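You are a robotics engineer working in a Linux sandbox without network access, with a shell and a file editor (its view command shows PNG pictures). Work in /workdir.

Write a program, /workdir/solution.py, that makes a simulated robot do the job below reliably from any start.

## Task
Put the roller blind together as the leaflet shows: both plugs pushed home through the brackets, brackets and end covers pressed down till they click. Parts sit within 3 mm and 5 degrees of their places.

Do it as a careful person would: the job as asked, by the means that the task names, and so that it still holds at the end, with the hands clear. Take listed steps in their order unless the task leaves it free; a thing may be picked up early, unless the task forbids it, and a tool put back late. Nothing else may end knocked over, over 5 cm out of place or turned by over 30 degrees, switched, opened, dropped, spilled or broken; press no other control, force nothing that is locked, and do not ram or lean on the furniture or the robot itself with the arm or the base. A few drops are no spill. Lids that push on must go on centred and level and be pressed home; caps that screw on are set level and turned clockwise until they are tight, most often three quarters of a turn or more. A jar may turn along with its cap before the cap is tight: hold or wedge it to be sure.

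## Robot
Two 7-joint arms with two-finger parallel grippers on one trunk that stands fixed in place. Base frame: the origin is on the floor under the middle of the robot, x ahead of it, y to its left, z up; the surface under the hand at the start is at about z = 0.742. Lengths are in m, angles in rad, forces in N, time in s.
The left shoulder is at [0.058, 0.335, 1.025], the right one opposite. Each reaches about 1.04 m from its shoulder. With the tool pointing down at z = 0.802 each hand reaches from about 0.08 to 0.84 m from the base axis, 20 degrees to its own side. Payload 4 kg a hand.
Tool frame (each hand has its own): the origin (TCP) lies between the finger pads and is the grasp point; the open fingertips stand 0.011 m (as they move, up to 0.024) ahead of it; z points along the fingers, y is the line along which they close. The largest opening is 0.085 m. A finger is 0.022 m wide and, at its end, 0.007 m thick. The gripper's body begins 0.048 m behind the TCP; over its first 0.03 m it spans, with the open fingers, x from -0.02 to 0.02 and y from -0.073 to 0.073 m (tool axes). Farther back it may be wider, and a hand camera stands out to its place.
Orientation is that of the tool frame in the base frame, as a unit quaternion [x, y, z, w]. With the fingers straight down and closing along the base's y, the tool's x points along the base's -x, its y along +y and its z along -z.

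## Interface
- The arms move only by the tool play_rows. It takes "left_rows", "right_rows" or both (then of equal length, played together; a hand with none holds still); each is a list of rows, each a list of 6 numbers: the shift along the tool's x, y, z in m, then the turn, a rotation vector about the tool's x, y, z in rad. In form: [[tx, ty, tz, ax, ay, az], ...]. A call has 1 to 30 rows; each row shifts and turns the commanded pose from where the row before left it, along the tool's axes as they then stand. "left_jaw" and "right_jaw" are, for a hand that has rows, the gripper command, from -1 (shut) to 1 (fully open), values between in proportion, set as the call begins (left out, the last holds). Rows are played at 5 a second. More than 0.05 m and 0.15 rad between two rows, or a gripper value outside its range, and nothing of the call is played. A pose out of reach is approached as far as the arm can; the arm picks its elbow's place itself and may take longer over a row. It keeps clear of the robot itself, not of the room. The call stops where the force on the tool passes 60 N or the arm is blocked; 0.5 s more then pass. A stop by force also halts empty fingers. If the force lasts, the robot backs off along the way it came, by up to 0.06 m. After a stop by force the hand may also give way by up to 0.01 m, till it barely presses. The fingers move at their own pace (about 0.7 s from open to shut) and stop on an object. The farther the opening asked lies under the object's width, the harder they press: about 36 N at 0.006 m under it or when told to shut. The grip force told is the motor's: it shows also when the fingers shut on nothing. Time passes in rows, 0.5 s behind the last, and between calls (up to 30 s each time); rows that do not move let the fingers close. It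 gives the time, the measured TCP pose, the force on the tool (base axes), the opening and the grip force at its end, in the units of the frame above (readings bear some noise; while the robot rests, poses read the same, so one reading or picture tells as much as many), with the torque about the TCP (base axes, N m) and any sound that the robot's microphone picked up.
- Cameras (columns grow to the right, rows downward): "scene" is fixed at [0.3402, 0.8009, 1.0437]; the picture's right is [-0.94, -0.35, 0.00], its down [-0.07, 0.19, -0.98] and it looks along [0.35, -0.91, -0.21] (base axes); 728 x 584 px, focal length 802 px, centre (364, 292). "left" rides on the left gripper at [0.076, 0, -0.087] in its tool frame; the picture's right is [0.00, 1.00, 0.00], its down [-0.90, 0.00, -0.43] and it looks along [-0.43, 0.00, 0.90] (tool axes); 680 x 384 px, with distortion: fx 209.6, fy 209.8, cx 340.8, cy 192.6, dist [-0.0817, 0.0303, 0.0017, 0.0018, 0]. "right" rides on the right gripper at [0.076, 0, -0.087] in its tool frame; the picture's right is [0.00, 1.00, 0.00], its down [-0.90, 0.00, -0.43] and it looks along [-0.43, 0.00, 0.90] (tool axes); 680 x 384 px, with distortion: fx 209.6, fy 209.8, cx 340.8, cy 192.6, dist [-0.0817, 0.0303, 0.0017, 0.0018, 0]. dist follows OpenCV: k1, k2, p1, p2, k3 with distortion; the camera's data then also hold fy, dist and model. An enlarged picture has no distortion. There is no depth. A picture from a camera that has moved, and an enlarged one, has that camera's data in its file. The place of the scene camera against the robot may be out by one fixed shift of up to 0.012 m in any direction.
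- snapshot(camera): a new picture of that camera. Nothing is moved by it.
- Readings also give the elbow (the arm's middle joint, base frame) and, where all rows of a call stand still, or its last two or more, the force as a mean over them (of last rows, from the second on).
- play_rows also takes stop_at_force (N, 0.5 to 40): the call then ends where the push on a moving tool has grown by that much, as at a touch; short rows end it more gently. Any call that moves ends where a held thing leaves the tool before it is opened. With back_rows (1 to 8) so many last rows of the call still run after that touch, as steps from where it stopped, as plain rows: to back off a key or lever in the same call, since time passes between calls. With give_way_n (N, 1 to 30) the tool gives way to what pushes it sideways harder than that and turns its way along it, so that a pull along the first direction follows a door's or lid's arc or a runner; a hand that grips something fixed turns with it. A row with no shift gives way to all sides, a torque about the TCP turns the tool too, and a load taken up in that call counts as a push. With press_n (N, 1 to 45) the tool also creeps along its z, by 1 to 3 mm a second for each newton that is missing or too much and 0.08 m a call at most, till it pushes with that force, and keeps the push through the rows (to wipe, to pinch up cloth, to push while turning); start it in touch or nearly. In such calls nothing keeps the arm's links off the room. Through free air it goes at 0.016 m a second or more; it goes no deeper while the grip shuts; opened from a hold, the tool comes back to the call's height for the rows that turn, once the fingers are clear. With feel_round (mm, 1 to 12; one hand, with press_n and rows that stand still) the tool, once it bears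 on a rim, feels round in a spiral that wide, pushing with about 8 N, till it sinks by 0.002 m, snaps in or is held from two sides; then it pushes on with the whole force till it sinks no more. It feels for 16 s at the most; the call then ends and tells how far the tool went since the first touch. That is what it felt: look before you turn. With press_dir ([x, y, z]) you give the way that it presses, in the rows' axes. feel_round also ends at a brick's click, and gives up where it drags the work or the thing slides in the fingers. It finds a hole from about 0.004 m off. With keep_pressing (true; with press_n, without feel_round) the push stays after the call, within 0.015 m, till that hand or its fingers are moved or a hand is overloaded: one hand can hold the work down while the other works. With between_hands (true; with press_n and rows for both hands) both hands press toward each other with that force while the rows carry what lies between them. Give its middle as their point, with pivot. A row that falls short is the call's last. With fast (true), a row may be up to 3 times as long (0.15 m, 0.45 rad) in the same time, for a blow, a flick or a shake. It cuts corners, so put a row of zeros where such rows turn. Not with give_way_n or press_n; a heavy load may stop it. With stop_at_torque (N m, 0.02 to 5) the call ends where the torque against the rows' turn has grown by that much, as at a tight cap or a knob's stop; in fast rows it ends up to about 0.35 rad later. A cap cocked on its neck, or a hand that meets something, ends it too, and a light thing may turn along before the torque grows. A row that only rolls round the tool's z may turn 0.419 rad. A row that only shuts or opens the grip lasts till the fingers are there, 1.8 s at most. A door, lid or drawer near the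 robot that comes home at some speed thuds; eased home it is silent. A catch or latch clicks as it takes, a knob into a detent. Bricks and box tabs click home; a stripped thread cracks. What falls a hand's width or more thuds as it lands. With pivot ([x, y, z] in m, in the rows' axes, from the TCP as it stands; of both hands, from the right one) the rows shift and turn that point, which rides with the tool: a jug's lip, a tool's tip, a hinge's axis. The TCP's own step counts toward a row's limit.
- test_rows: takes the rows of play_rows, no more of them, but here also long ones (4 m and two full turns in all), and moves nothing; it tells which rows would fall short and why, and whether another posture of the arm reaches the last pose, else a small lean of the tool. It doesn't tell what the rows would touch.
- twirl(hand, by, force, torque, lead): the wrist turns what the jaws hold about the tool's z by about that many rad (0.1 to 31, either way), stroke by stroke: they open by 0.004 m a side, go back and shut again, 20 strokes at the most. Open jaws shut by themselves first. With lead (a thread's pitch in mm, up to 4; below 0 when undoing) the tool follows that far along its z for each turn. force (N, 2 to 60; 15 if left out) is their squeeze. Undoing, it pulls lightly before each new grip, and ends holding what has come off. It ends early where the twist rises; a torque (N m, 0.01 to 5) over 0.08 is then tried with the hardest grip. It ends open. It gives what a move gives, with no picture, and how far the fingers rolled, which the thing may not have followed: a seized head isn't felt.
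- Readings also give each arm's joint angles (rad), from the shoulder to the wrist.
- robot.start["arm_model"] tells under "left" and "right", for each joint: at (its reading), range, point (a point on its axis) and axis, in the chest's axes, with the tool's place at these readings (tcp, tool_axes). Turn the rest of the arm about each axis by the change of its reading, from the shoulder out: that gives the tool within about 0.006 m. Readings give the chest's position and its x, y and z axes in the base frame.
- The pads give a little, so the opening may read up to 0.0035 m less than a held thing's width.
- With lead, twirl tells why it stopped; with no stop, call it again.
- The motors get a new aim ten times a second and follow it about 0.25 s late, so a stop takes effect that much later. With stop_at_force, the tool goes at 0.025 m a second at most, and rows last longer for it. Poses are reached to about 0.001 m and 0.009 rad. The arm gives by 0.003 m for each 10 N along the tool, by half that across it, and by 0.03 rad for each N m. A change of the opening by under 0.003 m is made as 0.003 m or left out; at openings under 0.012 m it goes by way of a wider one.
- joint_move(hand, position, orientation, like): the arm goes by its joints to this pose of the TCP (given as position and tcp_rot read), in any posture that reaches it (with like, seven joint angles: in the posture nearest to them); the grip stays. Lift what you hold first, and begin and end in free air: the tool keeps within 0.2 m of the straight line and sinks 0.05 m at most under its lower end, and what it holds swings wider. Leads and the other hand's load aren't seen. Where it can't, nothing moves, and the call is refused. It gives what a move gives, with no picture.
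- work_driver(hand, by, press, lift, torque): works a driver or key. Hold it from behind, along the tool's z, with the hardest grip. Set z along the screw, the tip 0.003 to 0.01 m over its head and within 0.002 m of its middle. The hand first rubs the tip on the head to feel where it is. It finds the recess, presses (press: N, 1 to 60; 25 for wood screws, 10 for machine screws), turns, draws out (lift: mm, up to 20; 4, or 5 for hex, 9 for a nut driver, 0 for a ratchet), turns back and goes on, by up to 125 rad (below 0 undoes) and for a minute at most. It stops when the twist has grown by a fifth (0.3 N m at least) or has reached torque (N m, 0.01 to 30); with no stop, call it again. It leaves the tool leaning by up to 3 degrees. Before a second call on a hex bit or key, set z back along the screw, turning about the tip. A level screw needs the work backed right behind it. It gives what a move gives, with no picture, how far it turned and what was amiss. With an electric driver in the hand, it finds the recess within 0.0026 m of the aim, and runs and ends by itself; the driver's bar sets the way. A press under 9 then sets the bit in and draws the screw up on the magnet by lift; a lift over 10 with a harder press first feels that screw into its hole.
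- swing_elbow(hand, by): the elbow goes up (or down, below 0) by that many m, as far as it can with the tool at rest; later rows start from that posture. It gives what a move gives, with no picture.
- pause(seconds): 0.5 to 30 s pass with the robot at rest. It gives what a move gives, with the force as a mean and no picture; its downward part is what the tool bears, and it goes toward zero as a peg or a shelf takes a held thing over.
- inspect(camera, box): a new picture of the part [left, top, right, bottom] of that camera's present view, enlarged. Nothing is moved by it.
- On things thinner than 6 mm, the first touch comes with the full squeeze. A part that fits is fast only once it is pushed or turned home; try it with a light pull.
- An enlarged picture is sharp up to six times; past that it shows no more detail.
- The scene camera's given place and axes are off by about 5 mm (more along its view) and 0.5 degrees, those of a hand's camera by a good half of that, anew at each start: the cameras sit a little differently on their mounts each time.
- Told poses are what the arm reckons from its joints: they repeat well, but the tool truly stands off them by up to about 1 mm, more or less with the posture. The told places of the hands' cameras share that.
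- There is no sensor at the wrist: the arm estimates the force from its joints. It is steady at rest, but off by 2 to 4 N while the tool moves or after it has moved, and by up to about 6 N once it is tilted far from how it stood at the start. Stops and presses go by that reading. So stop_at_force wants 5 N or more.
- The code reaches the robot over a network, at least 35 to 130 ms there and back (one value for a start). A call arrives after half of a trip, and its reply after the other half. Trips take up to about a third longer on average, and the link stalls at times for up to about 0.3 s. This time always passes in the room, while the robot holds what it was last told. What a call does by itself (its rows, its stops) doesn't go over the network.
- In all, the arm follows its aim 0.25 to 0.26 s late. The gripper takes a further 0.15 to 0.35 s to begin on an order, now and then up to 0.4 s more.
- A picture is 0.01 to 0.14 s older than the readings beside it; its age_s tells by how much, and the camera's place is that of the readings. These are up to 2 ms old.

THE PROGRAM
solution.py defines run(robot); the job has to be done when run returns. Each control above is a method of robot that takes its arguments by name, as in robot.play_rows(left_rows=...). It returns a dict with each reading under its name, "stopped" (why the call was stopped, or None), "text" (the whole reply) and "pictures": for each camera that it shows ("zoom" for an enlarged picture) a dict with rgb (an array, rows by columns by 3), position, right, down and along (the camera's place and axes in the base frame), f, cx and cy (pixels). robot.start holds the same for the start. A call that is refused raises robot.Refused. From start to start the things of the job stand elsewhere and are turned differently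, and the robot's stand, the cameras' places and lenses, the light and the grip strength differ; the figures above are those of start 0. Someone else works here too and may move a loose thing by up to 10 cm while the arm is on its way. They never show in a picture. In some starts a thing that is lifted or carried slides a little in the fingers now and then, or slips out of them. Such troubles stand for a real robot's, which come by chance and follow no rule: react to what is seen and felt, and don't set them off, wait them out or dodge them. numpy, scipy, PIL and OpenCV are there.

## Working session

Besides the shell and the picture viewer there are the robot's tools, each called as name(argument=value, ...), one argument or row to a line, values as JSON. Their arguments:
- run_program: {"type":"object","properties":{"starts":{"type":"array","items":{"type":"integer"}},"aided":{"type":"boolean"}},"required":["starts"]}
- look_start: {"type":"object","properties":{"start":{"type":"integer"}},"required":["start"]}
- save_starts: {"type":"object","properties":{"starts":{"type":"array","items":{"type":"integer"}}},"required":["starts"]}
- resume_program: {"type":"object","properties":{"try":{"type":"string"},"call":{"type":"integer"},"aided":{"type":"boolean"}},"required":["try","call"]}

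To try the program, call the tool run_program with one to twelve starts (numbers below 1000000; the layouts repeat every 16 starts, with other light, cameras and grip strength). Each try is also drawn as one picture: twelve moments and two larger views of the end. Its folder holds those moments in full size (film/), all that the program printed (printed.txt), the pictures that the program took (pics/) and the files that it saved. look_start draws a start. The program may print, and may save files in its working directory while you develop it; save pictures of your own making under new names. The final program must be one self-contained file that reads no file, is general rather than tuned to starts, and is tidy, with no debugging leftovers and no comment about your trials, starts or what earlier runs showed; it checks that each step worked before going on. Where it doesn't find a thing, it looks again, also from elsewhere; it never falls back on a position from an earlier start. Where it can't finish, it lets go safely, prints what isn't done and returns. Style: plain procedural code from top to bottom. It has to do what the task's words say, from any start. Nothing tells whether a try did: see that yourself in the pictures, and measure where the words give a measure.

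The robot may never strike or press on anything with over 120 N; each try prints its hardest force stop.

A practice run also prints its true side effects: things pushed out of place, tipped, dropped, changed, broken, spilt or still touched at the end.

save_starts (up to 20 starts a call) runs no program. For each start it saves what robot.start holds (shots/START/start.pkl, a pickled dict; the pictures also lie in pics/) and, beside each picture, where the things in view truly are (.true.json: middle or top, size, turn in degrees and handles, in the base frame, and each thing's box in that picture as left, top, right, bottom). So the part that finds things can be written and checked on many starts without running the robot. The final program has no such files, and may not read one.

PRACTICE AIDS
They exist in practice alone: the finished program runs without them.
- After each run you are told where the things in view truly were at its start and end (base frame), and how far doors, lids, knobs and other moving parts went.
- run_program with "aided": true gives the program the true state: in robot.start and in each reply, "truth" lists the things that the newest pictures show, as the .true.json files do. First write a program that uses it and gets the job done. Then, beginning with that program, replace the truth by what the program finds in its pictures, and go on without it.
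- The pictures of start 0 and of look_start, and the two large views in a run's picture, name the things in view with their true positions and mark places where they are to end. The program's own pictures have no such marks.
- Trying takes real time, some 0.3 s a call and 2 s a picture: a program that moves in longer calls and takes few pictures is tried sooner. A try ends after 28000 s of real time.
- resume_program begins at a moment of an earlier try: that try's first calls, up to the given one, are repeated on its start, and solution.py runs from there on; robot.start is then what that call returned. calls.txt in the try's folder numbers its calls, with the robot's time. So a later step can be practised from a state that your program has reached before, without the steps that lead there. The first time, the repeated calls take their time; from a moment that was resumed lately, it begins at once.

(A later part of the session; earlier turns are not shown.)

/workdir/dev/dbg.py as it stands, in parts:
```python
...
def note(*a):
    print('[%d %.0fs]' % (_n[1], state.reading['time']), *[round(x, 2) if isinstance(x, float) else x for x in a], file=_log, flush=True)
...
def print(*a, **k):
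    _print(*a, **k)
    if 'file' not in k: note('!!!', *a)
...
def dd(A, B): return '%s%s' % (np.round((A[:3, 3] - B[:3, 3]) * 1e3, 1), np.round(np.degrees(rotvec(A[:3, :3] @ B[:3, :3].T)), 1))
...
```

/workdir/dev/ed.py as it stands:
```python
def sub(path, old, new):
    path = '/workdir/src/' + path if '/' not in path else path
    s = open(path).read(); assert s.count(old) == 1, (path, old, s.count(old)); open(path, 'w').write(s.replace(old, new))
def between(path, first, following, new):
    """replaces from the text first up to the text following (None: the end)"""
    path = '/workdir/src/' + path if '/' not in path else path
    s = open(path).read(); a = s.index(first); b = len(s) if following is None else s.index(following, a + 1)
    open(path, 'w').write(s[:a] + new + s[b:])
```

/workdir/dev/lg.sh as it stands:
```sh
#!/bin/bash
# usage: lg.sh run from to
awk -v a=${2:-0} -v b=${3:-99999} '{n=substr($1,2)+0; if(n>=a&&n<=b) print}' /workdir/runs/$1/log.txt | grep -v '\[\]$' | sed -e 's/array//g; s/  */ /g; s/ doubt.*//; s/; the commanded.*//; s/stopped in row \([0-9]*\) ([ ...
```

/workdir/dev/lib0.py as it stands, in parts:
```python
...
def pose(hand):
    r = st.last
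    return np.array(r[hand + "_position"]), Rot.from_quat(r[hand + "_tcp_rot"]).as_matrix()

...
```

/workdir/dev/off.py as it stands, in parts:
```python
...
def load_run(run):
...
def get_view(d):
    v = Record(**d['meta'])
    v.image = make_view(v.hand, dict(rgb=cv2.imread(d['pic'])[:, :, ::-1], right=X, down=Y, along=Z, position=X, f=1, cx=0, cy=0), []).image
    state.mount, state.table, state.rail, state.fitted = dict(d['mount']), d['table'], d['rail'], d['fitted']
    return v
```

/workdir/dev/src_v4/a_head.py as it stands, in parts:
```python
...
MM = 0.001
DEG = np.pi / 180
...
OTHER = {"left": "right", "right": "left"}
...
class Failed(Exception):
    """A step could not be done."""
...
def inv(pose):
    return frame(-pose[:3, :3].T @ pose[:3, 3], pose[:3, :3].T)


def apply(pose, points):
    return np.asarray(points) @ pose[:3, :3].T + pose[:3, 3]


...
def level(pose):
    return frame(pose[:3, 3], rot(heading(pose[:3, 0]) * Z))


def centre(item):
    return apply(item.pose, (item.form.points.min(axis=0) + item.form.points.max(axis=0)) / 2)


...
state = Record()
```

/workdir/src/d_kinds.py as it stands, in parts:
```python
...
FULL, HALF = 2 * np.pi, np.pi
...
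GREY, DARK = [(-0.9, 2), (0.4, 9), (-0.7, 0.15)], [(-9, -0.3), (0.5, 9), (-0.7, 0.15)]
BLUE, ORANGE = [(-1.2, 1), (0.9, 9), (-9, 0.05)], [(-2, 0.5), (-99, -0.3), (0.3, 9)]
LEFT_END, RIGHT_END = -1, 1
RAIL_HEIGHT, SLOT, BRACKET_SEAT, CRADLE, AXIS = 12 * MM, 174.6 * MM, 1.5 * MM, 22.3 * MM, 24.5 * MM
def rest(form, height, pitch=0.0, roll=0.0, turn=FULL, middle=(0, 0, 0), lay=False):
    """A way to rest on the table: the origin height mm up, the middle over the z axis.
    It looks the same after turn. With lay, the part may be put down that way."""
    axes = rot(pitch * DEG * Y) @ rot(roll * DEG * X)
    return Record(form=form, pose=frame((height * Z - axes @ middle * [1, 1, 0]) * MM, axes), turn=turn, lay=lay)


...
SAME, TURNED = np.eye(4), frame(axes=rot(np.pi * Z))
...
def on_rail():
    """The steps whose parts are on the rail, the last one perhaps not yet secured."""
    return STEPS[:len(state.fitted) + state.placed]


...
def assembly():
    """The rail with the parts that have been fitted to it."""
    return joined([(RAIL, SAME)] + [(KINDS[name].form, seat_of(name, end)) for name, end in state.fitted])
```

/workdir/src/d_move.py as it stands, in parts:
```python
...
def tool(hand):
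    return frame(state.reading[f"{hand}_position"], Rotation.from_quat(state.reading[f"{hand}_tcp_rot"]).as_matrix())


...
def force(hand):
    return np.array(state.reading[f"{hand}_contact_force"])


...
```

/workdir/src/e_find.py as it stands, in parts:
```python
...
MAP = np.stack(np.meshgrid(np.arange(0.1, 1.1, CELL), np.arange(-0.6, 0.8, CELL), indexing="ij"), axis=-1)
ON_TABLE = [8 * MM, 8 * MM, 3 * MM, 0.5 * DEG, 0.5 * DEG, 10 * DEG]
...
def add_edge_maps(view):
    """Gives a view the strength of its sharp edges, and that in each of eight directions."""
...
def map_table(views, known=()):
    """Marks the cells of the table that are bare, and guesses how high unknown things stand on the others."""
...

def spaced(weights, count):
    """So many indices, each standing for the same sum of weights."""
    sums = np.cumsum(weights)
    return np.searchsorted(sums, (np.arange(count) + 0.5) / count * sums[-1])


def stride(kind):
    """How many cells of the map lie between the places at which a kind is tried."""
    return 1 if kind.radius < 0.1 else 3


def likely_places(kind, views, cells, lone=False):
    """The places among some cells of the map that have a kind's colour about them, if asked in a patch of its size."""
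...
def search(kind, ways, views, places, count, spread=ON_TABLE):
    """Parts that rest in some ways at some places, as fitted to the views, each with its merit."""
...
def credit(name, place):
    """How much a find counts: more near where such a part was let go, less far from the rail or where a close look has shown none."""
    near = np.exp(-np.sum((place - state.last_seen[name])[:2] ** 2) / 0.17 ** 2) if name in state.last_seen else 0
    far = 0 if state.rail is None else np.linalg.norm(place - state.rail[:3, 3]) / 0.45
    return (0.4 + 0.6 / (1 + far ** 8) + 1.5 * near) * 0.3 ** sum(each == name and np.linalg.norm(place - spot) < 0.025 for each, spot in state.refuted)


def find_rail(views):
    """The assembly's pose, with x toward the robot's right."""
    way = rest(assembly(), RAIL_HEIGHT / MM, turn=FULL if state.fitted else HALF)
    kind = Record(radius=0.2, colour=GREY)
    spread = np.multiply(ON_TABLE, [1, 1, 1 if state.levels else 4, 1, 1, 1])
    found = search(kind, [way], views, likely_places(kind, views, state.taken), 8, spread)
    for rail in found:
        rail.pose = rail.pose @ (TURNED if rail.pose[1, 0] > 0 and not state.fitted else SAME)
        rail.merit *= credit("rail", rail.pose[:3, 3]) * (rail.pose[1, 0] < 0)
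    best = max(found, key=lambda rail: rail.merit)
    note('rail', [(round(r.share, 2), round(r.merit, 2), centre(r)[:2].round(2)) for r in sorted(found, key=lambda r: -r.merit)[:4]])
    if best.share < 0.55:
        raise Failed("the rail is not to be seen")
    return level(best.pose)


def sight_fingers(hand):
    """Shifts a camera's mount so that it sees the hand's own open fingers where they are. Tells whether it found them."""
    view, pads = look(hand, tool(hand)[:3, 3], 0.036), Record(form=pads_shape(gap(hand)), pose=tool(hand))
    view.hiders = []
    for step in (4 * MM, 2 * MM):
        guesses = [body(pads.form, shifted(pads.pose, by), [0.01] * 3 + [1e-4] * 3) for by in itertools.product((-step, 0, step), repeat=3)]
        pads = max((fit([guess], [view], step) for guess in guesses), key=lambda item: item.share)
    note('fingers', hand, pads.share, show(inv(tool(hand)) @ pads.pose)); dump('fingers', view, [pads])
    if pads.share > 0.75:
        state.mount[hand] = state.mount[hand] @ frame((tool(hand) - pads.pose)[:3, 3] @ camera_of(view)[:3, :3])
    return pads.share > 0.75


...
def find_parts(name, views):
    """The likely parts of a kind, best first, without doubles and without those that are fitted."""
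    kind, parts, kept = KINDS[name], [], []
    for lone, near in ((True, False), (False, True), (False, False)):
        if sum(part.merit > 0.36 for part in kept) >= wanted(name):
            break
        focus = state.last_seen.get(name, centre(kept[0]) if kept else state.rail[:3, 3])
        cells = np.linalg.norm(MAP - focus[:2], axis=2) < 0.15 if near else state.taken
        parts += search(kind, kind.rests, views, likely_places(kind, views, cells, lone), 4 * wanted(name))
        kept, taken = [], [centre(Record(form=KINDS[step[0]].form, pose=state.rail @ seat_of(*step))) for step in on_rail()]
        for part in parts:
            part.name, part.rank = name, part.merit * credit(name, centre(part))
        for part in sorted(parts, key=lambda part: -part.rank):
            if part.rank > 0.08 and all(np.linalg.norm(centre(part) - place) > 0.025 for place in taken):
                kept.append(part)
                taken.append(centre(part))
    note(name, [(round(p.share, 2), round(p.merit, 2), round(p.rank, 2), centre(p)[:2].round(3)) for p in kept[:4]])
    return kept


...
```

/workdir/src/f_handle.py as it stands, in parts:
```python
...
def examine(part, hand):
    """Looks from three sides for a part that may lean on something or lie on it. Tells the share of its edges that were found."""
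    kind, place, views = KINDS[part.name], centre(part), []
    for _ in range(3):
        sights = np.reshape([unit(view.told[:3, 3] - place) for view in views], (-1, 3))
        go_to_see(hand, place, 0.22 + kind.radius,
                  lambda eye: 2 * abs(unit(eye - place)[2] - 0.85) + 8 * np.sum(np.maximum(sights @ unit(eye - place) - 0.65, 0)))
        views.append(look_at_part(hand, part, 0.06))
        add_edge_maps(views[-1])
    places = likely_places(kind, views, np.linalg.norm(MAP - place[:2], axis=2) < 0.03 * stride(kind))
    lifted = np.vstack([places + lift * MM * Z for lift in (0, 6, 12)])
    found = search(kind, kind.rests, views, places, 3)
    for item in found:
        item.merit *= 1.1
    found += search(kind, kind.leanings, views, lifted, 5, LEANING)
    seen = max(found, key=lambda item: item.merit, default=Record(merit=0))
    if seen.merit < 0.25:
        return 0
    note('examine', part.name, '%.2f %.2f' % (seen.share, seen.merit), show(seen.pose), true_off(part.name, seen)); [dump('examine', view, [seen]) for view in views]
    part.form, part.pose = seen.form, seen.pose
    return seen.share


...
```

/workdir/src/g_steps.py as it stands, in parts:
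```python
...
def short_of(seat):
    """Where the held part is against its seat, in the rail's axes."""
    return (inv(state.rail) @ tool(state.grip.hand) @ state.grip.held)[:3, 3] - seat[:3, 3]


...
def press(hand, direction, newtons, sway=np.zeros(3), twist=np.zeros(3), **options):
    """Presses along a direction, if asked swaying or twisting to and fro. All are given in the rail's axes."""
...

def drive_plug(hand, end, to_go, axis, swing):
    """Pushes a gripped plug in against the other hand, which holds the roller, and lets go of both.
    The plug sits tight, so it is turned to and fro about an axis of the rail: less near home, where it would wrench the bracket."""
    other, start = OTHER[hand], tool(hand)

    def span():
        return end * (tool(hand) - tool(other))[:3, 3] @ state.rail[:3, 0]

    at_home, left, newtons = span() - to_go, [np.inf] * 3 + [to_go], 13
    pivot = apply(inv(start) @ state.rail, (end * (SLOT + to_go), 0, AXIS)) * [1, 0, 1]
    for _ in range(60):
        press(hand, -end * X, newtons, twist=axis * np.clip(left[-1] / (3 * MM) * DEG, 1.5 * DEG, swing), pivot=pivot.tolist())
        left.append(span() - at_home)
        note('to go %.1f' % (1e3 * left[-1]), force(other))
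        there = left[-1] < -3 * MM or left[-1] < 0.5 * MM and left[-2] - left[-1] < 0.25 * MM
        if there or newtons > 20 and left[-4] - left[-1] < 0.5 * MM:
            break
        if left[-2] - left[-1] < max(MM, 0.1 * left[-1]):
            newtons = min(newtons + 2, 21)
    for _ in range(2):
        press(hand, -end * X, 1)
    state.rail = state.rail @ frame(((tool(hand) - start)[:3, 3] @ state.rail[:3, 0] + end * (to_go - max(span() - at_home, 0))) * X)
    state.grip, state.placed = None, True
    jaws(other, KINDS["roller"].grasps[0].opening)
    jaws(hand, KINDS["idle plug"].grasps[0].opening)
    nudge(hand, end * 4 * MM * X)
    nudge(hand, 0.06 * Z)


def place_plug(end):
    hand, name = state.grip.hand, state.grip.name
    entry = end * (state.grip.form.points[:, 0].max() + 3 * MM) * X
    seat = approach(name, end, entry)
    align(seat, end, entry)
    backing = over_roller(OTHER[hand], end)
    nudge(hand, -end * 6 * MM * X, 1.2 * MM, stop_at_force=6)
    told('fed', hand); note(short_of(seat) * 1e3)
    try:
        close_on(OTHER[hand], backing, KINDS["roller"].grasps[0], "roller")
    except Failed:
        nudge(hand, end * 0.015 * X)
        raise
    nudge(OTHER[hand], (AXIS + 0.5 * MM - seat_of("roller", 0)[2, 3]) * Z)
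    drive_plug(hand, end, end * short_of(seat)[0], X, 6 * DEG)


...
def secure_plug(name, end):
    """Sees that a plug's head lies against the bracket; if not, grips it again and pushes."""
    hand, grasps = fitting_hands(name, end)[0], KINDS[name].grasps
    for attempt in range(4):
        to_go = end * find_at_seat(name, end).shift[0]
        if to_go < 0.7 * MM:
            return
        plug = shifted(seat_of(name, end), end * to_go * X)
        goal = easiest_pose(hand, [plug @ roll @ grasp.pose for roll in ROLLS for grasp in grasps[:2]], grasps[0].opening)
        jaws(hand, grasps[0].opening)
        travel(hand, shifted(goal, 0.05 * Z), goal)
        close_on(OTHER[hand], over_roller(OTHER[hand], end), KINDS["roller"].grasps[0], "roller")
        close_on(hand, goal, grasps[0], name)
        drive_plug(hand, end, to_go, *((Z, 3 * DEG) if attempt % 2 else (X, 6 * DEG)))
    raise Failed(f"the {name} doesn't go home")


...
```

```bash
cd /workdir && cat > /tmp/e.py <<'E'
exec(open('/workdir/dev/ed.py').read())
between('g_steps.py', 'def drive_plug(', '    for _ in range(2):\n        press(hand, -end * X, 1)', '''def drive_plug(hand, end, to_go, twist):
    """Pushes a gripped plug in against the other hand, which holds the roller, and lets go of both.
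    The plug sits tight, so it is twisted to and fro. The push eases toward home, where a hard one would wrench the bracket."""
    other, start = OTHER[hand], tool(hand)

    def span():
        return end * (tool(hand) - tool(other))[:3, 3] @ state.rail[:3, 0]

    at_home, left, newtons = span() - to_go, [np.inf] * 3 + [to_go], 6 + min(to_go / (6 * MM), 5)
    pivot = apply(inv(start) @ state.rail, (end * (SLOT + to_go), 0, AXIS)) * [1, 0, 1]
    for _ in range(60):
        press(hand, -end * X, newtons, twist=twist, pivot=pivot.tolist())
        left.append(span() - at_home)
        note('to go %.1f' % (1e3 * left[-1]), force(other))
        there = left[-1] < -3 * MM or left[-1] < 1.5 * MM and left[-3] - left[-1] < 0.8 * MM
        if there or newtons > 20 and left[-4] - left[-1] < 0.5 * MM:
            break
        lag = 1 - (left[-2] - left[-1]) / np.clip(left[-1] / 3, 1.5 * MM, 8 * MM)
        newtons = float(np.clip(newtons + np.clip(3 * lag, -3, 1.5), 4, 21))
''')
sub('g_steps.py', 'drive_plug(hand, end, end * short_of(seat)[0], X, 6 * DEG)', 'drive_plug(hand, end, end * short_of(seat)[0], 11 * DEG * X)')
sub('g_steps.py', 'drive_plug(hand, end, to_go, *((Z, 3 * DEG) if attempt % 2 else (X, 6 * DEG)))', 'drive_plug(hand, end, to_go, 3 * DEG * Z if attempt % 2 else 11 * DEG * X)')
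E
python3 /tmp/e.py; sed -n '/^def drive_plug/,/^def place_plug/p' src/g_steps.py | tail -16; cat dev/pl.py; cat dev/build.py
```

```text
        there = left[-1] < -3 * MM or left[-1] < 1.5 * MM and left[-3] - left[-1] < 0.8 * MM
        if there or newtons > 20 and left[-4] - left[-1] < 0.5 * MM:
            break
        lag = 1 - (left[-2] - left[-1]) / np.clip(left[-1] / 3, 1.5 * MM, 8 * MM)
        newtons = float(np.clip(newtons + np.clip(3 * lag, -3, 1.5), 4, 21))
    for _ in range(2):
        press(hand, -end * X, 1)
    state.rail = state.rail @ frame(((tool(hand) - start)[:3, 3] @ state.rail[:3, 0] + end * (to_go - max(span() - at_home, 0))) * X)
    state.grip, state.placed = None, True
    jaws(other, KINDS["roller"].grasps[0].opening)
    jaws(hand, KINDS["idle plug"].grasps[0].opening)
    nudge(hand, end * 4 * MM * X)
    nudge(hand, 0.06 * Z)


def place_plug(end):
import sys,re,glob
for f in sorted(sum([glob.glob('/workdir/runs/%s_*/log.txt'%r) for r in sys.argv[1:]],[])):
    out=[]
    for l in open(f):
        if 'CHECKPOINT' in l:
            if 'plug' in l: print(f.split('/')[-2], l.split('CHECKPOINT')[1].strip()[2:6], ' '.join(out[-13:]))
            out=[];continue
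        m=re.search(r'\] press (\d+) ',l)
        if m: n=m.group(1)
        m=re.search(r'to go (\S+)',l)
        if m: out.append(m.group(1)+'@'+n)
        if '* ' in l and 'pop' in l: out.append('POP')
        m=re.search(r'off seat \[ *(\S+)',l)
        if m: out.append('seen'+m.group(1))
import sys, glob, base64, zlib, pickle, numpy as np
src = ''.join(open(f).read() for f in sorted(glob.glob('/workdir/src/[a-y]_*.py'))) + open('/workdir/dev/dbg.py').read()
r = None
if len(sys.argv) > 1:
    k = pickle.load(open(sys.argv[1], 'rb')); print('resume at call', k['calls'], [l.split()[0] for l in open(sys.argv[1].rsplit('/', 1)[0] + '/calls.txt') if abs(float(l.split()[1]) - k.get('time', -9)) < 0.06])
    for n in ('heights',): k[n] = k[n].astype(np.float32).round(3)
    r = base64.b64encode(zlib.compress(pickle.dumps(k), 9)).decode()
open('/workdir/solution.py', 'w').write(src + '\nRESUME = %r\n' % r)
```

```bash
cd /workdir && W=170 dev/lg.sh 035_start21 285 345 | head -40; echo; W=170 dev/lg.sh 035_start21 455 505 | head -40
```

```text
[285 664s] CHECKPOINT ('spring plug', -1)
[289 681s] refind idle plug right 0.76 [-1.1 -2.1 -1. ][0.7 0.3 0.6] true[-1.1 -1.8 3.7]
[289 681s] plan idle plug right [1] cost 0.16 None
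[293 695s] refind idle plug right 0.80 [ 1.2 2.5 -1.3][-0.6 -0.3 -0.4] true[0.1 0.7 2.4]
[295 699s] down [ 0.5 -0.4 0.1][ 0. 0. -0.1] F [0.1 2.3 0.7] gap 56.1
[296 700s] grip [ 0.6 -0.3 0.4][ 0. 0. -0.1] F [0.1 2.4 0.9] gap 39.3
[297 704s] !!! Trying again: the idle plug slipped out of the fingers
[313 735s] rail [(0.48, 0.02, ([0.34, 0.58])), (0.43, 0.02, ([0.42, 0.56])), (0.44, 0.0, ([0.41, 0.57])), (0.72, 0.0, ([0.55, 0.1 ]))]
[313 735s] !!! Trying again: the rail is not to be seen
[325 770s] rail [(0.5, 0.03, ([0.16, 0.48])), (0.47, 0.03, ([0.42, 0.58])), (0.46, 0.02, ([0.62, 0.54])), (0.44, 0.0, ([0.33, 0.58]))]
[325 770s] !!! Trying again: the rail is not to be seen
[337 802s] rail [(0.67, 0.27, ([0.55, 0.1 ])), (0.64, 0.24, ([0.57, 0.18])), (0.54, 0.03, ([0.36, 0.58])), (0.59, 0.03, ([0.52, 0.54]))]
[337 802s] idle plug [(0.81, 0.64, 1.57, ([ 0.65, -0.17])), (0.53, 0.14, 0.1, ([0.33, 0.47]))]
[340 824s] refind idle plug right 0.73 [-1.3 -2.1 -0.9][0.7 0.2 0.5] true[-1.5 -1.6 4.4]
[340 824s] plan idle plug right [1] cost 0.16 None
[344 838s] refind idle plug right 0.76 [ 1.1 2.6 -1.2][-1.1 -0.7 -0.4] true[-0.4 1.1 3. ]

[459 1100s] refind cover right 0.91 [-0.8 -0.5 -0.3][-0.1 0.5 0.7] true[ 0.6 -1.3 1.3]
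[459 1100s] plan cover right [7] cost 1.41 [660. -80. 755.4] [-150. 90. 0.]
[464 1114s] refind cover right 0.94 [-0.5 0.6 -0.9][ 0.6 -1.3 -0.7] true[ 0.1 -0.7 0.4]
[466 1118s] down [ 0.2 -0.9 -0. ][0.1 0.3 0.1] F [ 2.2 -0.6 -0.2] gap 70.3
[467 1120s] grip [-0.3 -1.1 0.3][-0.2 -0.1 0. ] F [ 1.3 0.7 -1.4] gap 0.0
[468 1122s] !!! Trying again: the fingers missed the cover
[483 1153s] rail [(0.47, 0.03, ([0.71, 0.55])), (0.44, 0.02, ([0.58, 0.56])), (0.47, 0.02, ([0.73, 0.55])), (0.46, 0.01, ([0.64, 0.55]))]
[483 1153s] !!! Trying again: the rail is not to be seen
[495 1187s] rail [(0.7, 0.38, ([0.55, 0.1 ])), (0.5, 0.04, ([0.7 , 0.54])), (0.5, 0.03, ([0.56, 0.58])), (0.48, 0.03, ([0.65, 0.56]))]
[495 1187s] cover [(0.89, 0.75, 0.75, ([ 0.62, -0.06])), (0.63, 0.21, 0.14, ([0.15, 0.36])), (0.55, 0.13, 0.09, ([0.15, 0.29]))]
[499 1215s] refind cover right 0.91 [-0. -1.1 -1.1][-0.6 0.4 0.7] true[ 1. -1. 1.5]
[499 1215s] plan cover right [7] cost 1.38 [660. -40. 755.4] [-150. 90. 0.]
[504 1228s] refind cover right 0.94 [-0.7 1.1 -0.9][ 0.6 -1.2 -0.7] true[0.3 0.1 0.6]
```

```bash
cd /workdir && cat dev/off.py; sed -n '/^def survey/,/for x in (0.34/p' src/e_find.py; cat dev/t11.py; ls keep keep/035_start21 | head -30
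```

```text
exec(open('/workdir/dev/vis.py').read())
import os, time
_src = open('/workdir/dev/dbg.py').read()
exec(_src[_src.index('def show'):_src.index('def told')].replace("cv2.imwrite('dbg_%03d_c%03d_%s.jpg' % (_n[0], _n[1], tag.replace(' ', '_')), im)", "return im"))
_n = [0, 0]
def note(*a): print(*a)
def true_off(*a): return ''
def load_run(run):
    out = {}; f = open('/workdir/runs/%s/looks.pkl' % run, 'rb')
    while True:
        try: d = pickle.load(f)
        except EOFError: break
        out[d['call']] = d
    pics = sorted(glob.glob('/workdir/runs/%s/pics/*_zoom.png' % run), key=lambda p: int(os.path.basename(p).split('_')[0]))
    for d, p in zip(out.values(), pics[-len(out):]): d['pic'] = p
    state.lens = {d['meta']['hand']: dict(rgb=np.float32([d['level']])) for d in out.values()}
    return out
def get_view(d):
    v = Record(**d['meta'])
    v.image = make_view(v.hand, dict(rgb=cv2.imread(d['pic'])[:, :, ::-1], right=X, down=Y, along=Z, position=X, f=1, cx=0, cy=0), []).image
    state.mount, state.table, state.rail, state.fitted = dict(d['mount']), d['table'], d['rail'], d['fitted']
    return v
def survey(names):
    """Looks over the table with both hands and finds the rail and loose parts. Each survey looks from other places."""
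    aside = 0.04 * np.array([np.sin(2.4 * state.surveys), np.sin(1.5 * state.surveys), 0])
    state.surveys += 1
    views = []
    if tool("left")[1, 3] < 0.25:
        park("left")
    for hand in HANDS:
        jaws(hand, WIDEST)
    for x in (0.34, 0.52, 0.70):
exec(open('/workdir/dev/sv.py').read())
import time
gt = pickle.load(open('/workdir/dev/gt.pkl', 'rb'))
names = {'rail': 'blind rail', 'bracket': 'blind bracket', 'roller': 'blind roller', 'cover': 'end cover'}
out = []
def note(*a): out.append(a)
for s in map(int, sys.argv[1:]):
    views, truth = load(s); t0 = time.time()
    vars(state).update(mount={h: np.eye(4) for h in HANDS}, table=0.742, levels={}, table_colour={}, rail=None, found={}, fitted=[], grip=None, placed=False, refuted=[], last_seen={}, borne=[])
    for v in views: add_edge_maps(v)
    map_table(views); state.rail = find_rail(views)
    T = [t for t in truth if t['name'] == 'blind rail'][0]
    line = '%d rail err %.0f %s' % (s, 1e3 * np.linalg.norm(state.rail[:2, 3] - T['centre'][:2]), ' '.join('%.2f/%.2f' % r[:2] for r in out[-1][1][:3]))
    state.mount, state.table = gt[s]['mount'], gt[s]['table']
    map_table(views)
    for name in KINDS:
        P = np.array([t['centre'] for t in truth if t['name'] == names.get(name, name)])
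        parts = find_parts(name, views)
        line += ' | %s ' % name[:3] + ' '.join('%s%.2f' % ('' if np.linalg.norm(P - centre(p), axis=1).min() < 0.013 else 'x', p.merit) for p in parts[:wanted(name) + 1])
    print(line, '%.0fs' % (time.time() - t0), flush=True)
keep:
027_start14
030_start14
030_start2
030_start6
030_start7
035_start21
035_start4
fing

keep/035_start21:
calls.txt
dbg_001_c016_fingers.jpg
dbg_002_c030_fingers.jpg
dbg_003_c048_refind.jpg
dbg_004_c055_refind.jpg
dbg_005_c067_fit.jpg
dbg_006_c067_fit.jpg
dbg_007_c074_fit.jpg
dbg_008_c074_fit.jpg
dbg_009_c092_fit.jpg
dbg_010_c092_fit.jpg
dbg_011_c094_refind.jpg
dbg_012_c099_refind.jpg
dbg_013_c110_fit.jpg
dbg_014_c110_fit.jpg
dbg_015_c117_fit.jpg
dbg_016_c117_fit.jpg
dbg_017_c133_fit.jpg
dbg_018_c133_fit.jpg
```

```bash
cd /workdir && cat > /tmp/e.py <<'E'
exec(open('/workdir/dev/ed.py').read())
between('e_find.py', 'def find_rail(', 'def sight_fingers', '''def find_rail(views):
    """The assembly's pose, with x toward the robot's right. Once it has been seen from close by, it is sought there first."""
    way = rest(assembly(), RAIL_HEIGHT / MM, turn=HALF)
    way.pose = way.pose @ TURNED
    kind = Record(radius=0.2, colour=GREY_OR_BLUE if ("roller", 0) in on_rail() else GREY)
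    spread = np.multiply(ON_TABLE, [1, 1, 1 if state.levels else 4, 1, 1, 1])
    for cells in [cells_near(state.rail[:3, 3], 0.12), state.taken] if state.levels else [state.taken]:
        found = search(kind, [way], views, likely_places(kind, views, cells), 8, spread)
        best = max(found, key=lambda rail: rail.merit * credit("rail", rail.pose[:3, 3]), default=Record(share=0))
        note('rail', [(round(r.share, 2), round(r.merit, 2), centre(r)[:2].round(2)) for r in sorted(found, key=lambda r: -r.merit)[:4]])
        if best.share > 0.55:
            return level(best.pose)
    raise Failed("the rail is not to be seen")


''')
sub('e_find.py', '''def spaced(weights''', '''def cells_near(place, distance):
    return np.linalg.norm(MAP - place[:2], axis=2) < distance


def spaced(weights''')
sub('e_find.py', 'np.linalg.norm(MAP - focus[:2], axis=2) < 0.15 if near', 'cells_near(focus, 0.15) if near')
sub('f_handle.py', 'np.linalg.norm(MAP - place[:2], axis=2) < 0.03 * stride(kind))', 'cells_near(place, 0.03 * stride(kind)))')
sub('d_kinds.py', 'LEFT_END, RIGHT_END = -1, 1', 'GREY_OR_BLUE = [(-1.2, 2), (0.4, 9), (-9, 0.15)]\nLEFT_END, RIGHT_END = -1, 1')
E
python3 /tmp/e.py; cat dev/vis.py; cat > /tmp/t.py <<'E'
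exec(open('/workdir/dev/off.py').read())
np.set_printoptions(suppress=True, precision=2, linewidth=200, legacy='1.25')
L = load_run('../keep/035_start21')
for c in (313, 325, 337, 483, 495):
    ks = [k for k in L if k <= c][-6:]
    views = [get_view(L[k]) for k in ks]
    vars(state).update(levels={'left': 1}, table_colour={}, found={}, grip=None, placed=False, refuted=[], last_seen={})
    for v in views: add_edge_maps(v)
    map_table(views)
    try: print(c, dd(find_rail(views), state.rail))
    except Failed as e: print(c, e)
E
python3 /tmp/t.py
```

```text
import sys, pickle, glob, json
sys.path.insert(0, '/workdir/dev')
from mont import mont
for f in sorted(glob.glob('/workdir/src/[a-y]_*.py')): exec(compile(open(f).read(), f, 'exec'))
if 'state' not in globals():
    state = Record(); PIXEL_MIDDLE = 0.5
state.mount = {h: np.eye(4) for h in HANDS}
np.set_printoptions(suppress=True, precision=2, linewidth=170)
def to_bgr(view):
    l, b, r = np.moveaxis(view.image, 2, 0); b = b / 3; r = r / 2
    m = l - b / 3
    return np.clip(np.exp(np.dstack([m + b, m - r / 2, m + r / 2])) - 12, 0, 255).astype(np.uint8)
def draw(view, items, gain=1.0):
    im = np.clip(to_bgr(view) * gain, 0, 255).astype(np.uint8).copy()
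    for form, pose in items:
        e = outline(form, pose, view)
        for w, rim in zip(e.where, e.rim):
            cv2.circle(im, (int(w[0] * 16), int(w[1] * 16)), 16, (0, 0, 255) if rim else (0, 255, 255), -1, cv2.LINE_AA, 4)
    return im
def show(T): return '%s %s' % (np.round(T[:3, 3] * 1e3, 2), np.round(Rotation.from_matrix(T[:3, :3]).as_euler('ZYX', degrees=True), 2))
def fit_dims(maker, dims, groups, spread, fixed={}, iters=5, tol=0.6 * MM, mounts=False):
    """groups: list of [pose, views]; the dims are shared"""
    names = list(dims); d = np.array([dims[k] for k in names], float)
    for it in range(iters):
        form = maker(**dict(zip(names, d)), **fixed)
        for g in groups: g[0] = fit(form, g[0], g[1], spread, start=tol, calibrate=mounts).pose
        dP = []
        for k in range(len(d)):
            e = d.copy(); e[k] += 1e-4
            dP.append((maker(**dict(zip(names, e)), **fixed).points - form.points) / 1e-4)
        n = len(d) + 6 * len(groups)
        H = np.diag(np.r_[np.full(len(d), 1 / 2.0 ** 2), np.tile(1 / np.square(spread), len(groups))]); b = np.zeros(n)
        for gi, (pose, views) in enumerate(groups):
            for v in views:
                e = find_edges(form, pose, v, tol)
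                if e is None: continue
                cam = camera_of(v); arms = form.points[e.index] @ pose[:3, :3].T
                miss = np.sum(apply(inv(cam), arms + pose[:3, 3]) * e.planes, 1); pl = e.planes @ cam[:3, :3].T
                J = np.zeros((len(miss), n))
                for k in range(len(d)): J[:, k] = np.sum(dP[k][e.index] @ pose[:3, :3].T * pl, 1)
                J[:, len(d) + 6 * gi:len(d) + 6 * gi + 6] = np.c_[pl, np.cross(arms, pl)]
                w = e.strength * e.lengths / (8 * MM) / e.noise ** 2 / (1 + (miss / tol) ** 2) ** 2
                H += J.T @ (J * w[:, None]); b += J.T @ (w * miss)
        d -= np.linalg.solve(H, b)[:len(d)]
    sd = np.sqrt(np.diag(np.linalg.inv(H)))
    print(' '.join('%s=%.2f(%.2f)' % (k, v, s) for k, v, s in zip(names, d, sd)))
    return maker(**dict(zip(names, d)), **fixed)
rail [(0.75, 0.38, array([0.55, 0.1 ])), (0.64, 0.26, array([0.56, 0.14])), (0.59, 0.23, array([0.54, 0.06])), (0.5, 0.15, array([0.53, 0.  ]))]
313 [ 0.7 -0.4 -0.5][-0.  -0.  -0.4]
rail [(0.73, 0.36, array([0.55, 0.1 ])), (0.61, 0.22, array([0.57, 0.18])), (0.58, 0.22, array([0.54, 0.04])), (0.5, 0.15, array([ 0.52, -0.01]))]
325 [-0.1  0.7  2.7][-0.  -0.  -0.2]
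rail [(0.73, 0.33, array([0.55, 0.1 ])), (0.65, 0.28, array([0.56, 0.14])), (0.6, 0.23, array([0.54, 0.05])), (0.55, 0.19, array([0.53, 0.  ]))]
337 [ 1.3 -0.9 -0.2][-0.  -0.  -0.3]
rail [(0.75, 0.42, array([0.55, 0.1 ])), (0.61, 0.22, array([0.54, 0.05])), (0.6, 0.21, array([0.57, 0.18])), (0.5, 0.13, array([ 0.53, -0.  ]))]
483 [-0.3  0.6  2.7][ 0.  -0.  -0.2]
rail [(0.7, 0.36, array([0.55, 0.1 ])), (0.59, 0.21, array([0.56, 0.14])), (0.52, 0.16, array([0.54, 0.05])), (0.48, 0.13, array([0.53, 0.  ]))]
495 [-0.4  1.3  2.7][ 0.  -0.  -0.2]
```

```bash
cd /workdir && grep -E "RISK|VIEW|REFUSED" runs/03[05]_*/log.txt | cut -c1-200; W=170 dev/lg.sh 035_start9 45 93
```

```text
runs/030_start0/log.txt:[385 834s] REFUSED joint_move it found no way there; nothing moved right [0.74 0.01 0.88] [ 0.08  1.21 -0.37  0.64 -0.46  1.19 -1.61] [ 0.65 -0.65 -0.27 -0.27] [ 0.34  0.93 -0.
runs/030_start14/log.txt:[394 953s] REFUSED joint_move it found no way there; nothing moved right [0.45 0.02 0.98] [ 1.03  0.57 -0.32  2.09 -1.49 -1.21  0.58] [ 0.84 -0.    0.54  0.  ] [ 0.31  0.78 -0
runs/030_start14/log.txt:[396 958s] REFUSED joint_move it found no way there; nothing moved right [0.45 0.02 0.98] [ 1.03  0.57 -0.32  2.09 -1.49 -1.21  0.58] [ 0.84 -0.    0.54  0.  ] [ 0.65  0.68 -0
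runs/030_start14/log.txt:[419 1017s] VIEW right 3.7 [447.8 211.9 845. ] [115.4 -13.8 147.5]
runs/030_start14/log.txt:[468 1127s] REFUSED joint_move it found no way there; nothing moved right [ 0.67 -0.07  0.88] [ 0.04  0.9  -0.    1.76  1.27 -0.92 -0.51] [ 0.73  0.42  0.46 -0.27] [ 0.6   1.0
runs/030_start14/log.txt:[470 1131s] REFUSED joint_move it found no way there; nothing moved right [ 0.67 -0.07  0.88] [ 0.04  0.9  -0.    1.76  1.27 -0.92 -0.51] [ 0.73  0.42  0.46 -0.27] [ 0.31  0.9
runs/030_start5/log.txt:[235 608s] RISK right room -0.039 low 0.090 arm 0.203 3 [473.7 190.2 883.2] [122.2  -7.  119.3]
runs/030_start5/log.txt:[501 1227s] RISK right room -0.060 low 0.121 arm 0.663 2 [649.9 -85.6 883.2] [ 30.5 -52.3 179.3]
runs/030_start6/log.txt:[765 1924s] REFUSED joint_move it found no way there; nothing moved right [ 0.7  -0.09  0.87] [-0.12  1.07 -0.4   1.   -0.5   1.1   1.73] [ 0.65  0.65  0.27 -0.27] [-0.13  0.99
runs/030_start6/log.txt:[836 2097s] REFUSED joint_move it found no way there; nothing moved right [ 0.45 -0.16  0.97] [-0.43  0.32 -0.5   2.   -0.7   0.82 -1.32] [-0.6   0.73  0.21  0.25] [ 0.06  0.76
runs/030_start7/log.txt:[602 1516s] REFUSED joint_move it found no way there; nothing moved left [0.61 0.32 0.89] [-0.4   0.91 -0.22  1.18 -0.45  1.34 -1.04] [ 0.71  0.63 -0.24  0.22] [ 1.11  0.43  0.
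runs/030_start7/log.txt:[603 1516s] REFUSED joint_move it found no way there; nothing moved left [ 0.62 -0.04  0.92] [ 0.35  0.67 -0.1   1.58 -0.9   0.44 -0.05] [0.92 0.18 0.11 0.33] [ 1.11  0.43  0.0
runs/035_start13/log.txt:[281 664s] RISK left room 0.070 low 0.071 arm 0.109 2 [631.7 107.6 879.4] [-90.  -19.3 169.4]
runs/035_start13/log.txt:[326 760s] REFUSED joint_move it found no way there; nothing moved left [0.64 0.3  0.88] [-0.34  0.96 -0.21  1.11 -0.47  1.32 -1.12] [ 0.69  0.64 -0.24  0.22] [ 0.72  0.93 -0.
runs/035_start13/log.txt:[327 760s] REFUSED joint_move it found no way there; nothing moved left [ 0.77 -0.05  0.9 ] [ 0.19  0.94 -0.32  1.3  -0.94  0.24 -0.01] [0.86 0.26 0.18 0.4 ] [ 0.72  0.93 -0.4
runs/035_start13/log.txt:[395 911s] RISK right room 0.038 low 0.052 arm 0.568 2 [ 687.7 -187.1  879.4] [ 30.4 -65.1 179.8]
runs/035_start15/log.txt:[382 903s] REFUSED joint_move it found no way there; nothing moved right [0.57 0.02 0.87] [ 0.05  0.85 -0.46  1.46 -0.44  0.72 -1.55] [ 0.68 -0.65 -0.23 -0.23] [ 0.49  0.9  -0
runs/035_start15/log.txt:[383 903s] REFUSED joint_move it found no way there; nothing moved right [0.68 0.08 0.86] [ 0.27  0.87 -0.32  1.49 -0.79  0.17 -0.27] [ 0.88 -0.28  0.12 -0.36] [ 0.49  0.9  -0
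runs/035_start21/log.txt:[85 235s] RISK right room -0.003 low 0.155 arm 0.199 2 [ 300.  -570.   993.5] [  0.   -8.6 180. ]
runs/035_start21/log.txt:[352 856s] VIEW left 3.0 [613.1  63.6 824.4] [-44.6 -13.8 147.5]
runs/035_start4/log.txt:[344 817s] REFUSED joint_move it found no way there; nothing moved right [ 0.45 -0.05  0.97] [ 0.06  0.6  -0.29  1.52 -0.51  1.24 -1.15] [ 0.82 -0.47 -0.28 -0.16] [-0.04  0.79 
runs/035_start4/log.txt:[367 874s] VIEW right 3.6 [375.6 168.9 843.5] [115.4 -13.8 147.5]
runs/035_start9/log.txt:[64 197s] VIEW right 3.5 [390.5 197.5 846.7] [  34.   -52.1 -174.8]
runs/035_start9/log.txt:[64 197s] RISK right room 0.069 low 0.122 arm 0.031 2 [390.5 197.5 877.1] [  34.   -52.1 -174.8]
runs/035_start9/log.txt:[87 236s] RISK right room 0.033 low 0.120 arm 0.053 1 [ 300.  -570.   987.1] [  0.   -8.6 180. ]
runs/035_start9/log.txt:[284 650s] RISK left room 0.103 low 0.107 arm 0.104 2 [534.5   7.6 877.1] [-95.4 -18.4 158.9]
[49 132s] calibrated right 5 0.92 [531. 8.1 749. ] [-102.2 0. 0. ] [ 2.3 -0.3 -1.1] [ 0.3 -0.2 0.5]
[49 132s] bracket [(0.8, 0.62, 0.62, ([0.7 , 0.13])), (0.79, 0.57, 0.57, ([0.68, 0.09])), (0.62, 0.15, 0.15, ([0.79, 0.03])), (0.55, 0.12, 0.09, ([ 0.84, -0.25]))]
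[49 132s] roller [(0.92, 0.78, 0.78, ([0.41, 0.05])), (0.69, 0.4, 0.4, ([0.39, 0. ])), (0.69, 0.37, 0.37, ([0.42, 0.11])), (0.5, 0.18, 0.18, ([0.54, 0.03]))]
[49 132s] spring plug [(0.76, 0.55, 0.55, ([0.6 , 0.28])), (0.48, 0.17, 0.13, ([ 0.4, -0.4]))]
[49 132s] idle plug [(0.75, 0.49, 0.49, ([ 0.35, -0.16])), (0.46, 0.12, 0.1, ([ 0.28, -0.3 ]))]
[49 132s] cover [(0.9, 0.77, 0.77, ([ 0.63, -0.08])), (0.92, 0.72, 0.71, ([ 0.55, -0.29])), (0.62, 0.18, 0.16, ([ 0.29, -0.27])), (0.59, 0.18, 0.15, ([ 0.28, -0.31]))]
[52 174s] refind bracket left 0.84 [-1.7 0.4 0.2][-0.2 0.3 -0.2] true[0.4 0.1 4.3]
[52 174s] plan bracket left [15] cost 0.31 None
[56 181s] refind bracket left 0.88 [0. 0.3 0.7][-0.9 0.1 -0. ] true[0.4 0.8 5.1]
[58 185s] down [-0. -0.5 0.2][ 0. -0. 0.] F [1.9 0.9 0. ] gap 62.3
[59 187s] grip [-0. -0.6 0.5][ 0.1 -0. 0.1] F [1.8 1.1 0.1] gap 43.0
[64 197s] VIEW right 3.5 [390.5 197.5 846.7] [ 34. -52.1 -174.8]
[64 197s] RISK right room 0.069 low 0.122 arm 0.031 2 [390.5 197.5 877.1] [ 34. -52.1 -174.8]
[69 211s] fit 0.88 0.87 rail [-0.3 1.4 -0.1][-0. -0. 0.5] ERR rail [-1.6 0.4 -0.1] part [ 0.2 -1. 0.7] tilt 1
[69 211s] held [-0.7 0.3 -0.4][-0.4 -1.5 -0.5]
[76 218s] fit 0.85 0.86 rail [0.1 0.1 0.3][-0. 0. 0.1] ERR rail [-1.7 0.5 0.3] part [ 0.5 -0.8 0.7] tilt 0
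[76 218s] held [-0.1 0.5 0.3][-0.1 0. 0. ]
[81 225s] lowered F [1.8 0.5 2.1] gap 43.0
[81 225s] [0.01 0. 0.96]
[82 228s] * play_rows heard: snap
[82 228s] press 10 F [-0.5 1.9 10. ] gap 43.0 heard: snap
[83 230s] press 2 F [2.1 1.3 0.9] gap 43.0
[83 230s] [ 0.21 -0.15 -0.11]
[87 236s] RISK right room 0.033 low 0.120 arm 0.053 1 [ 300. -570. 987.1] [ 0. -8.6 180. ]
[93 254s] fit 0.81 0.85 rail [ 1.1 -1. -0.2][ 0. -0. 0.2] ERR rail [-1. 1.7 0.1] part [ 0. -1.3 -0.3] tilt 0
[93 254s] off seat [-0.1 0.2 -0.2][0.5 0.1 0.1] clicks 1
[93 254s] CHECKPOINT ('bracket', -1)
```

```bash
cd /workdir && python3 dev/build.py && python3 -c "import solution" && cat dev/sm.sh
```

```text
#!/bin/bash
# summary of runs
for r in /workdir/runs/$1_*; do n=$(basename $r); echo "== $n: $(grep -c CHECKPOINT $r/log.txt) done, $(tail -1 $r/calls.txt)"; W=${W:-130} /workdir/dev/lg.sh $n | grep -E "${2:-!!!|REFUSED|RISK|examine|\* .*pop|laid}" | head -${N:-14}; done
```

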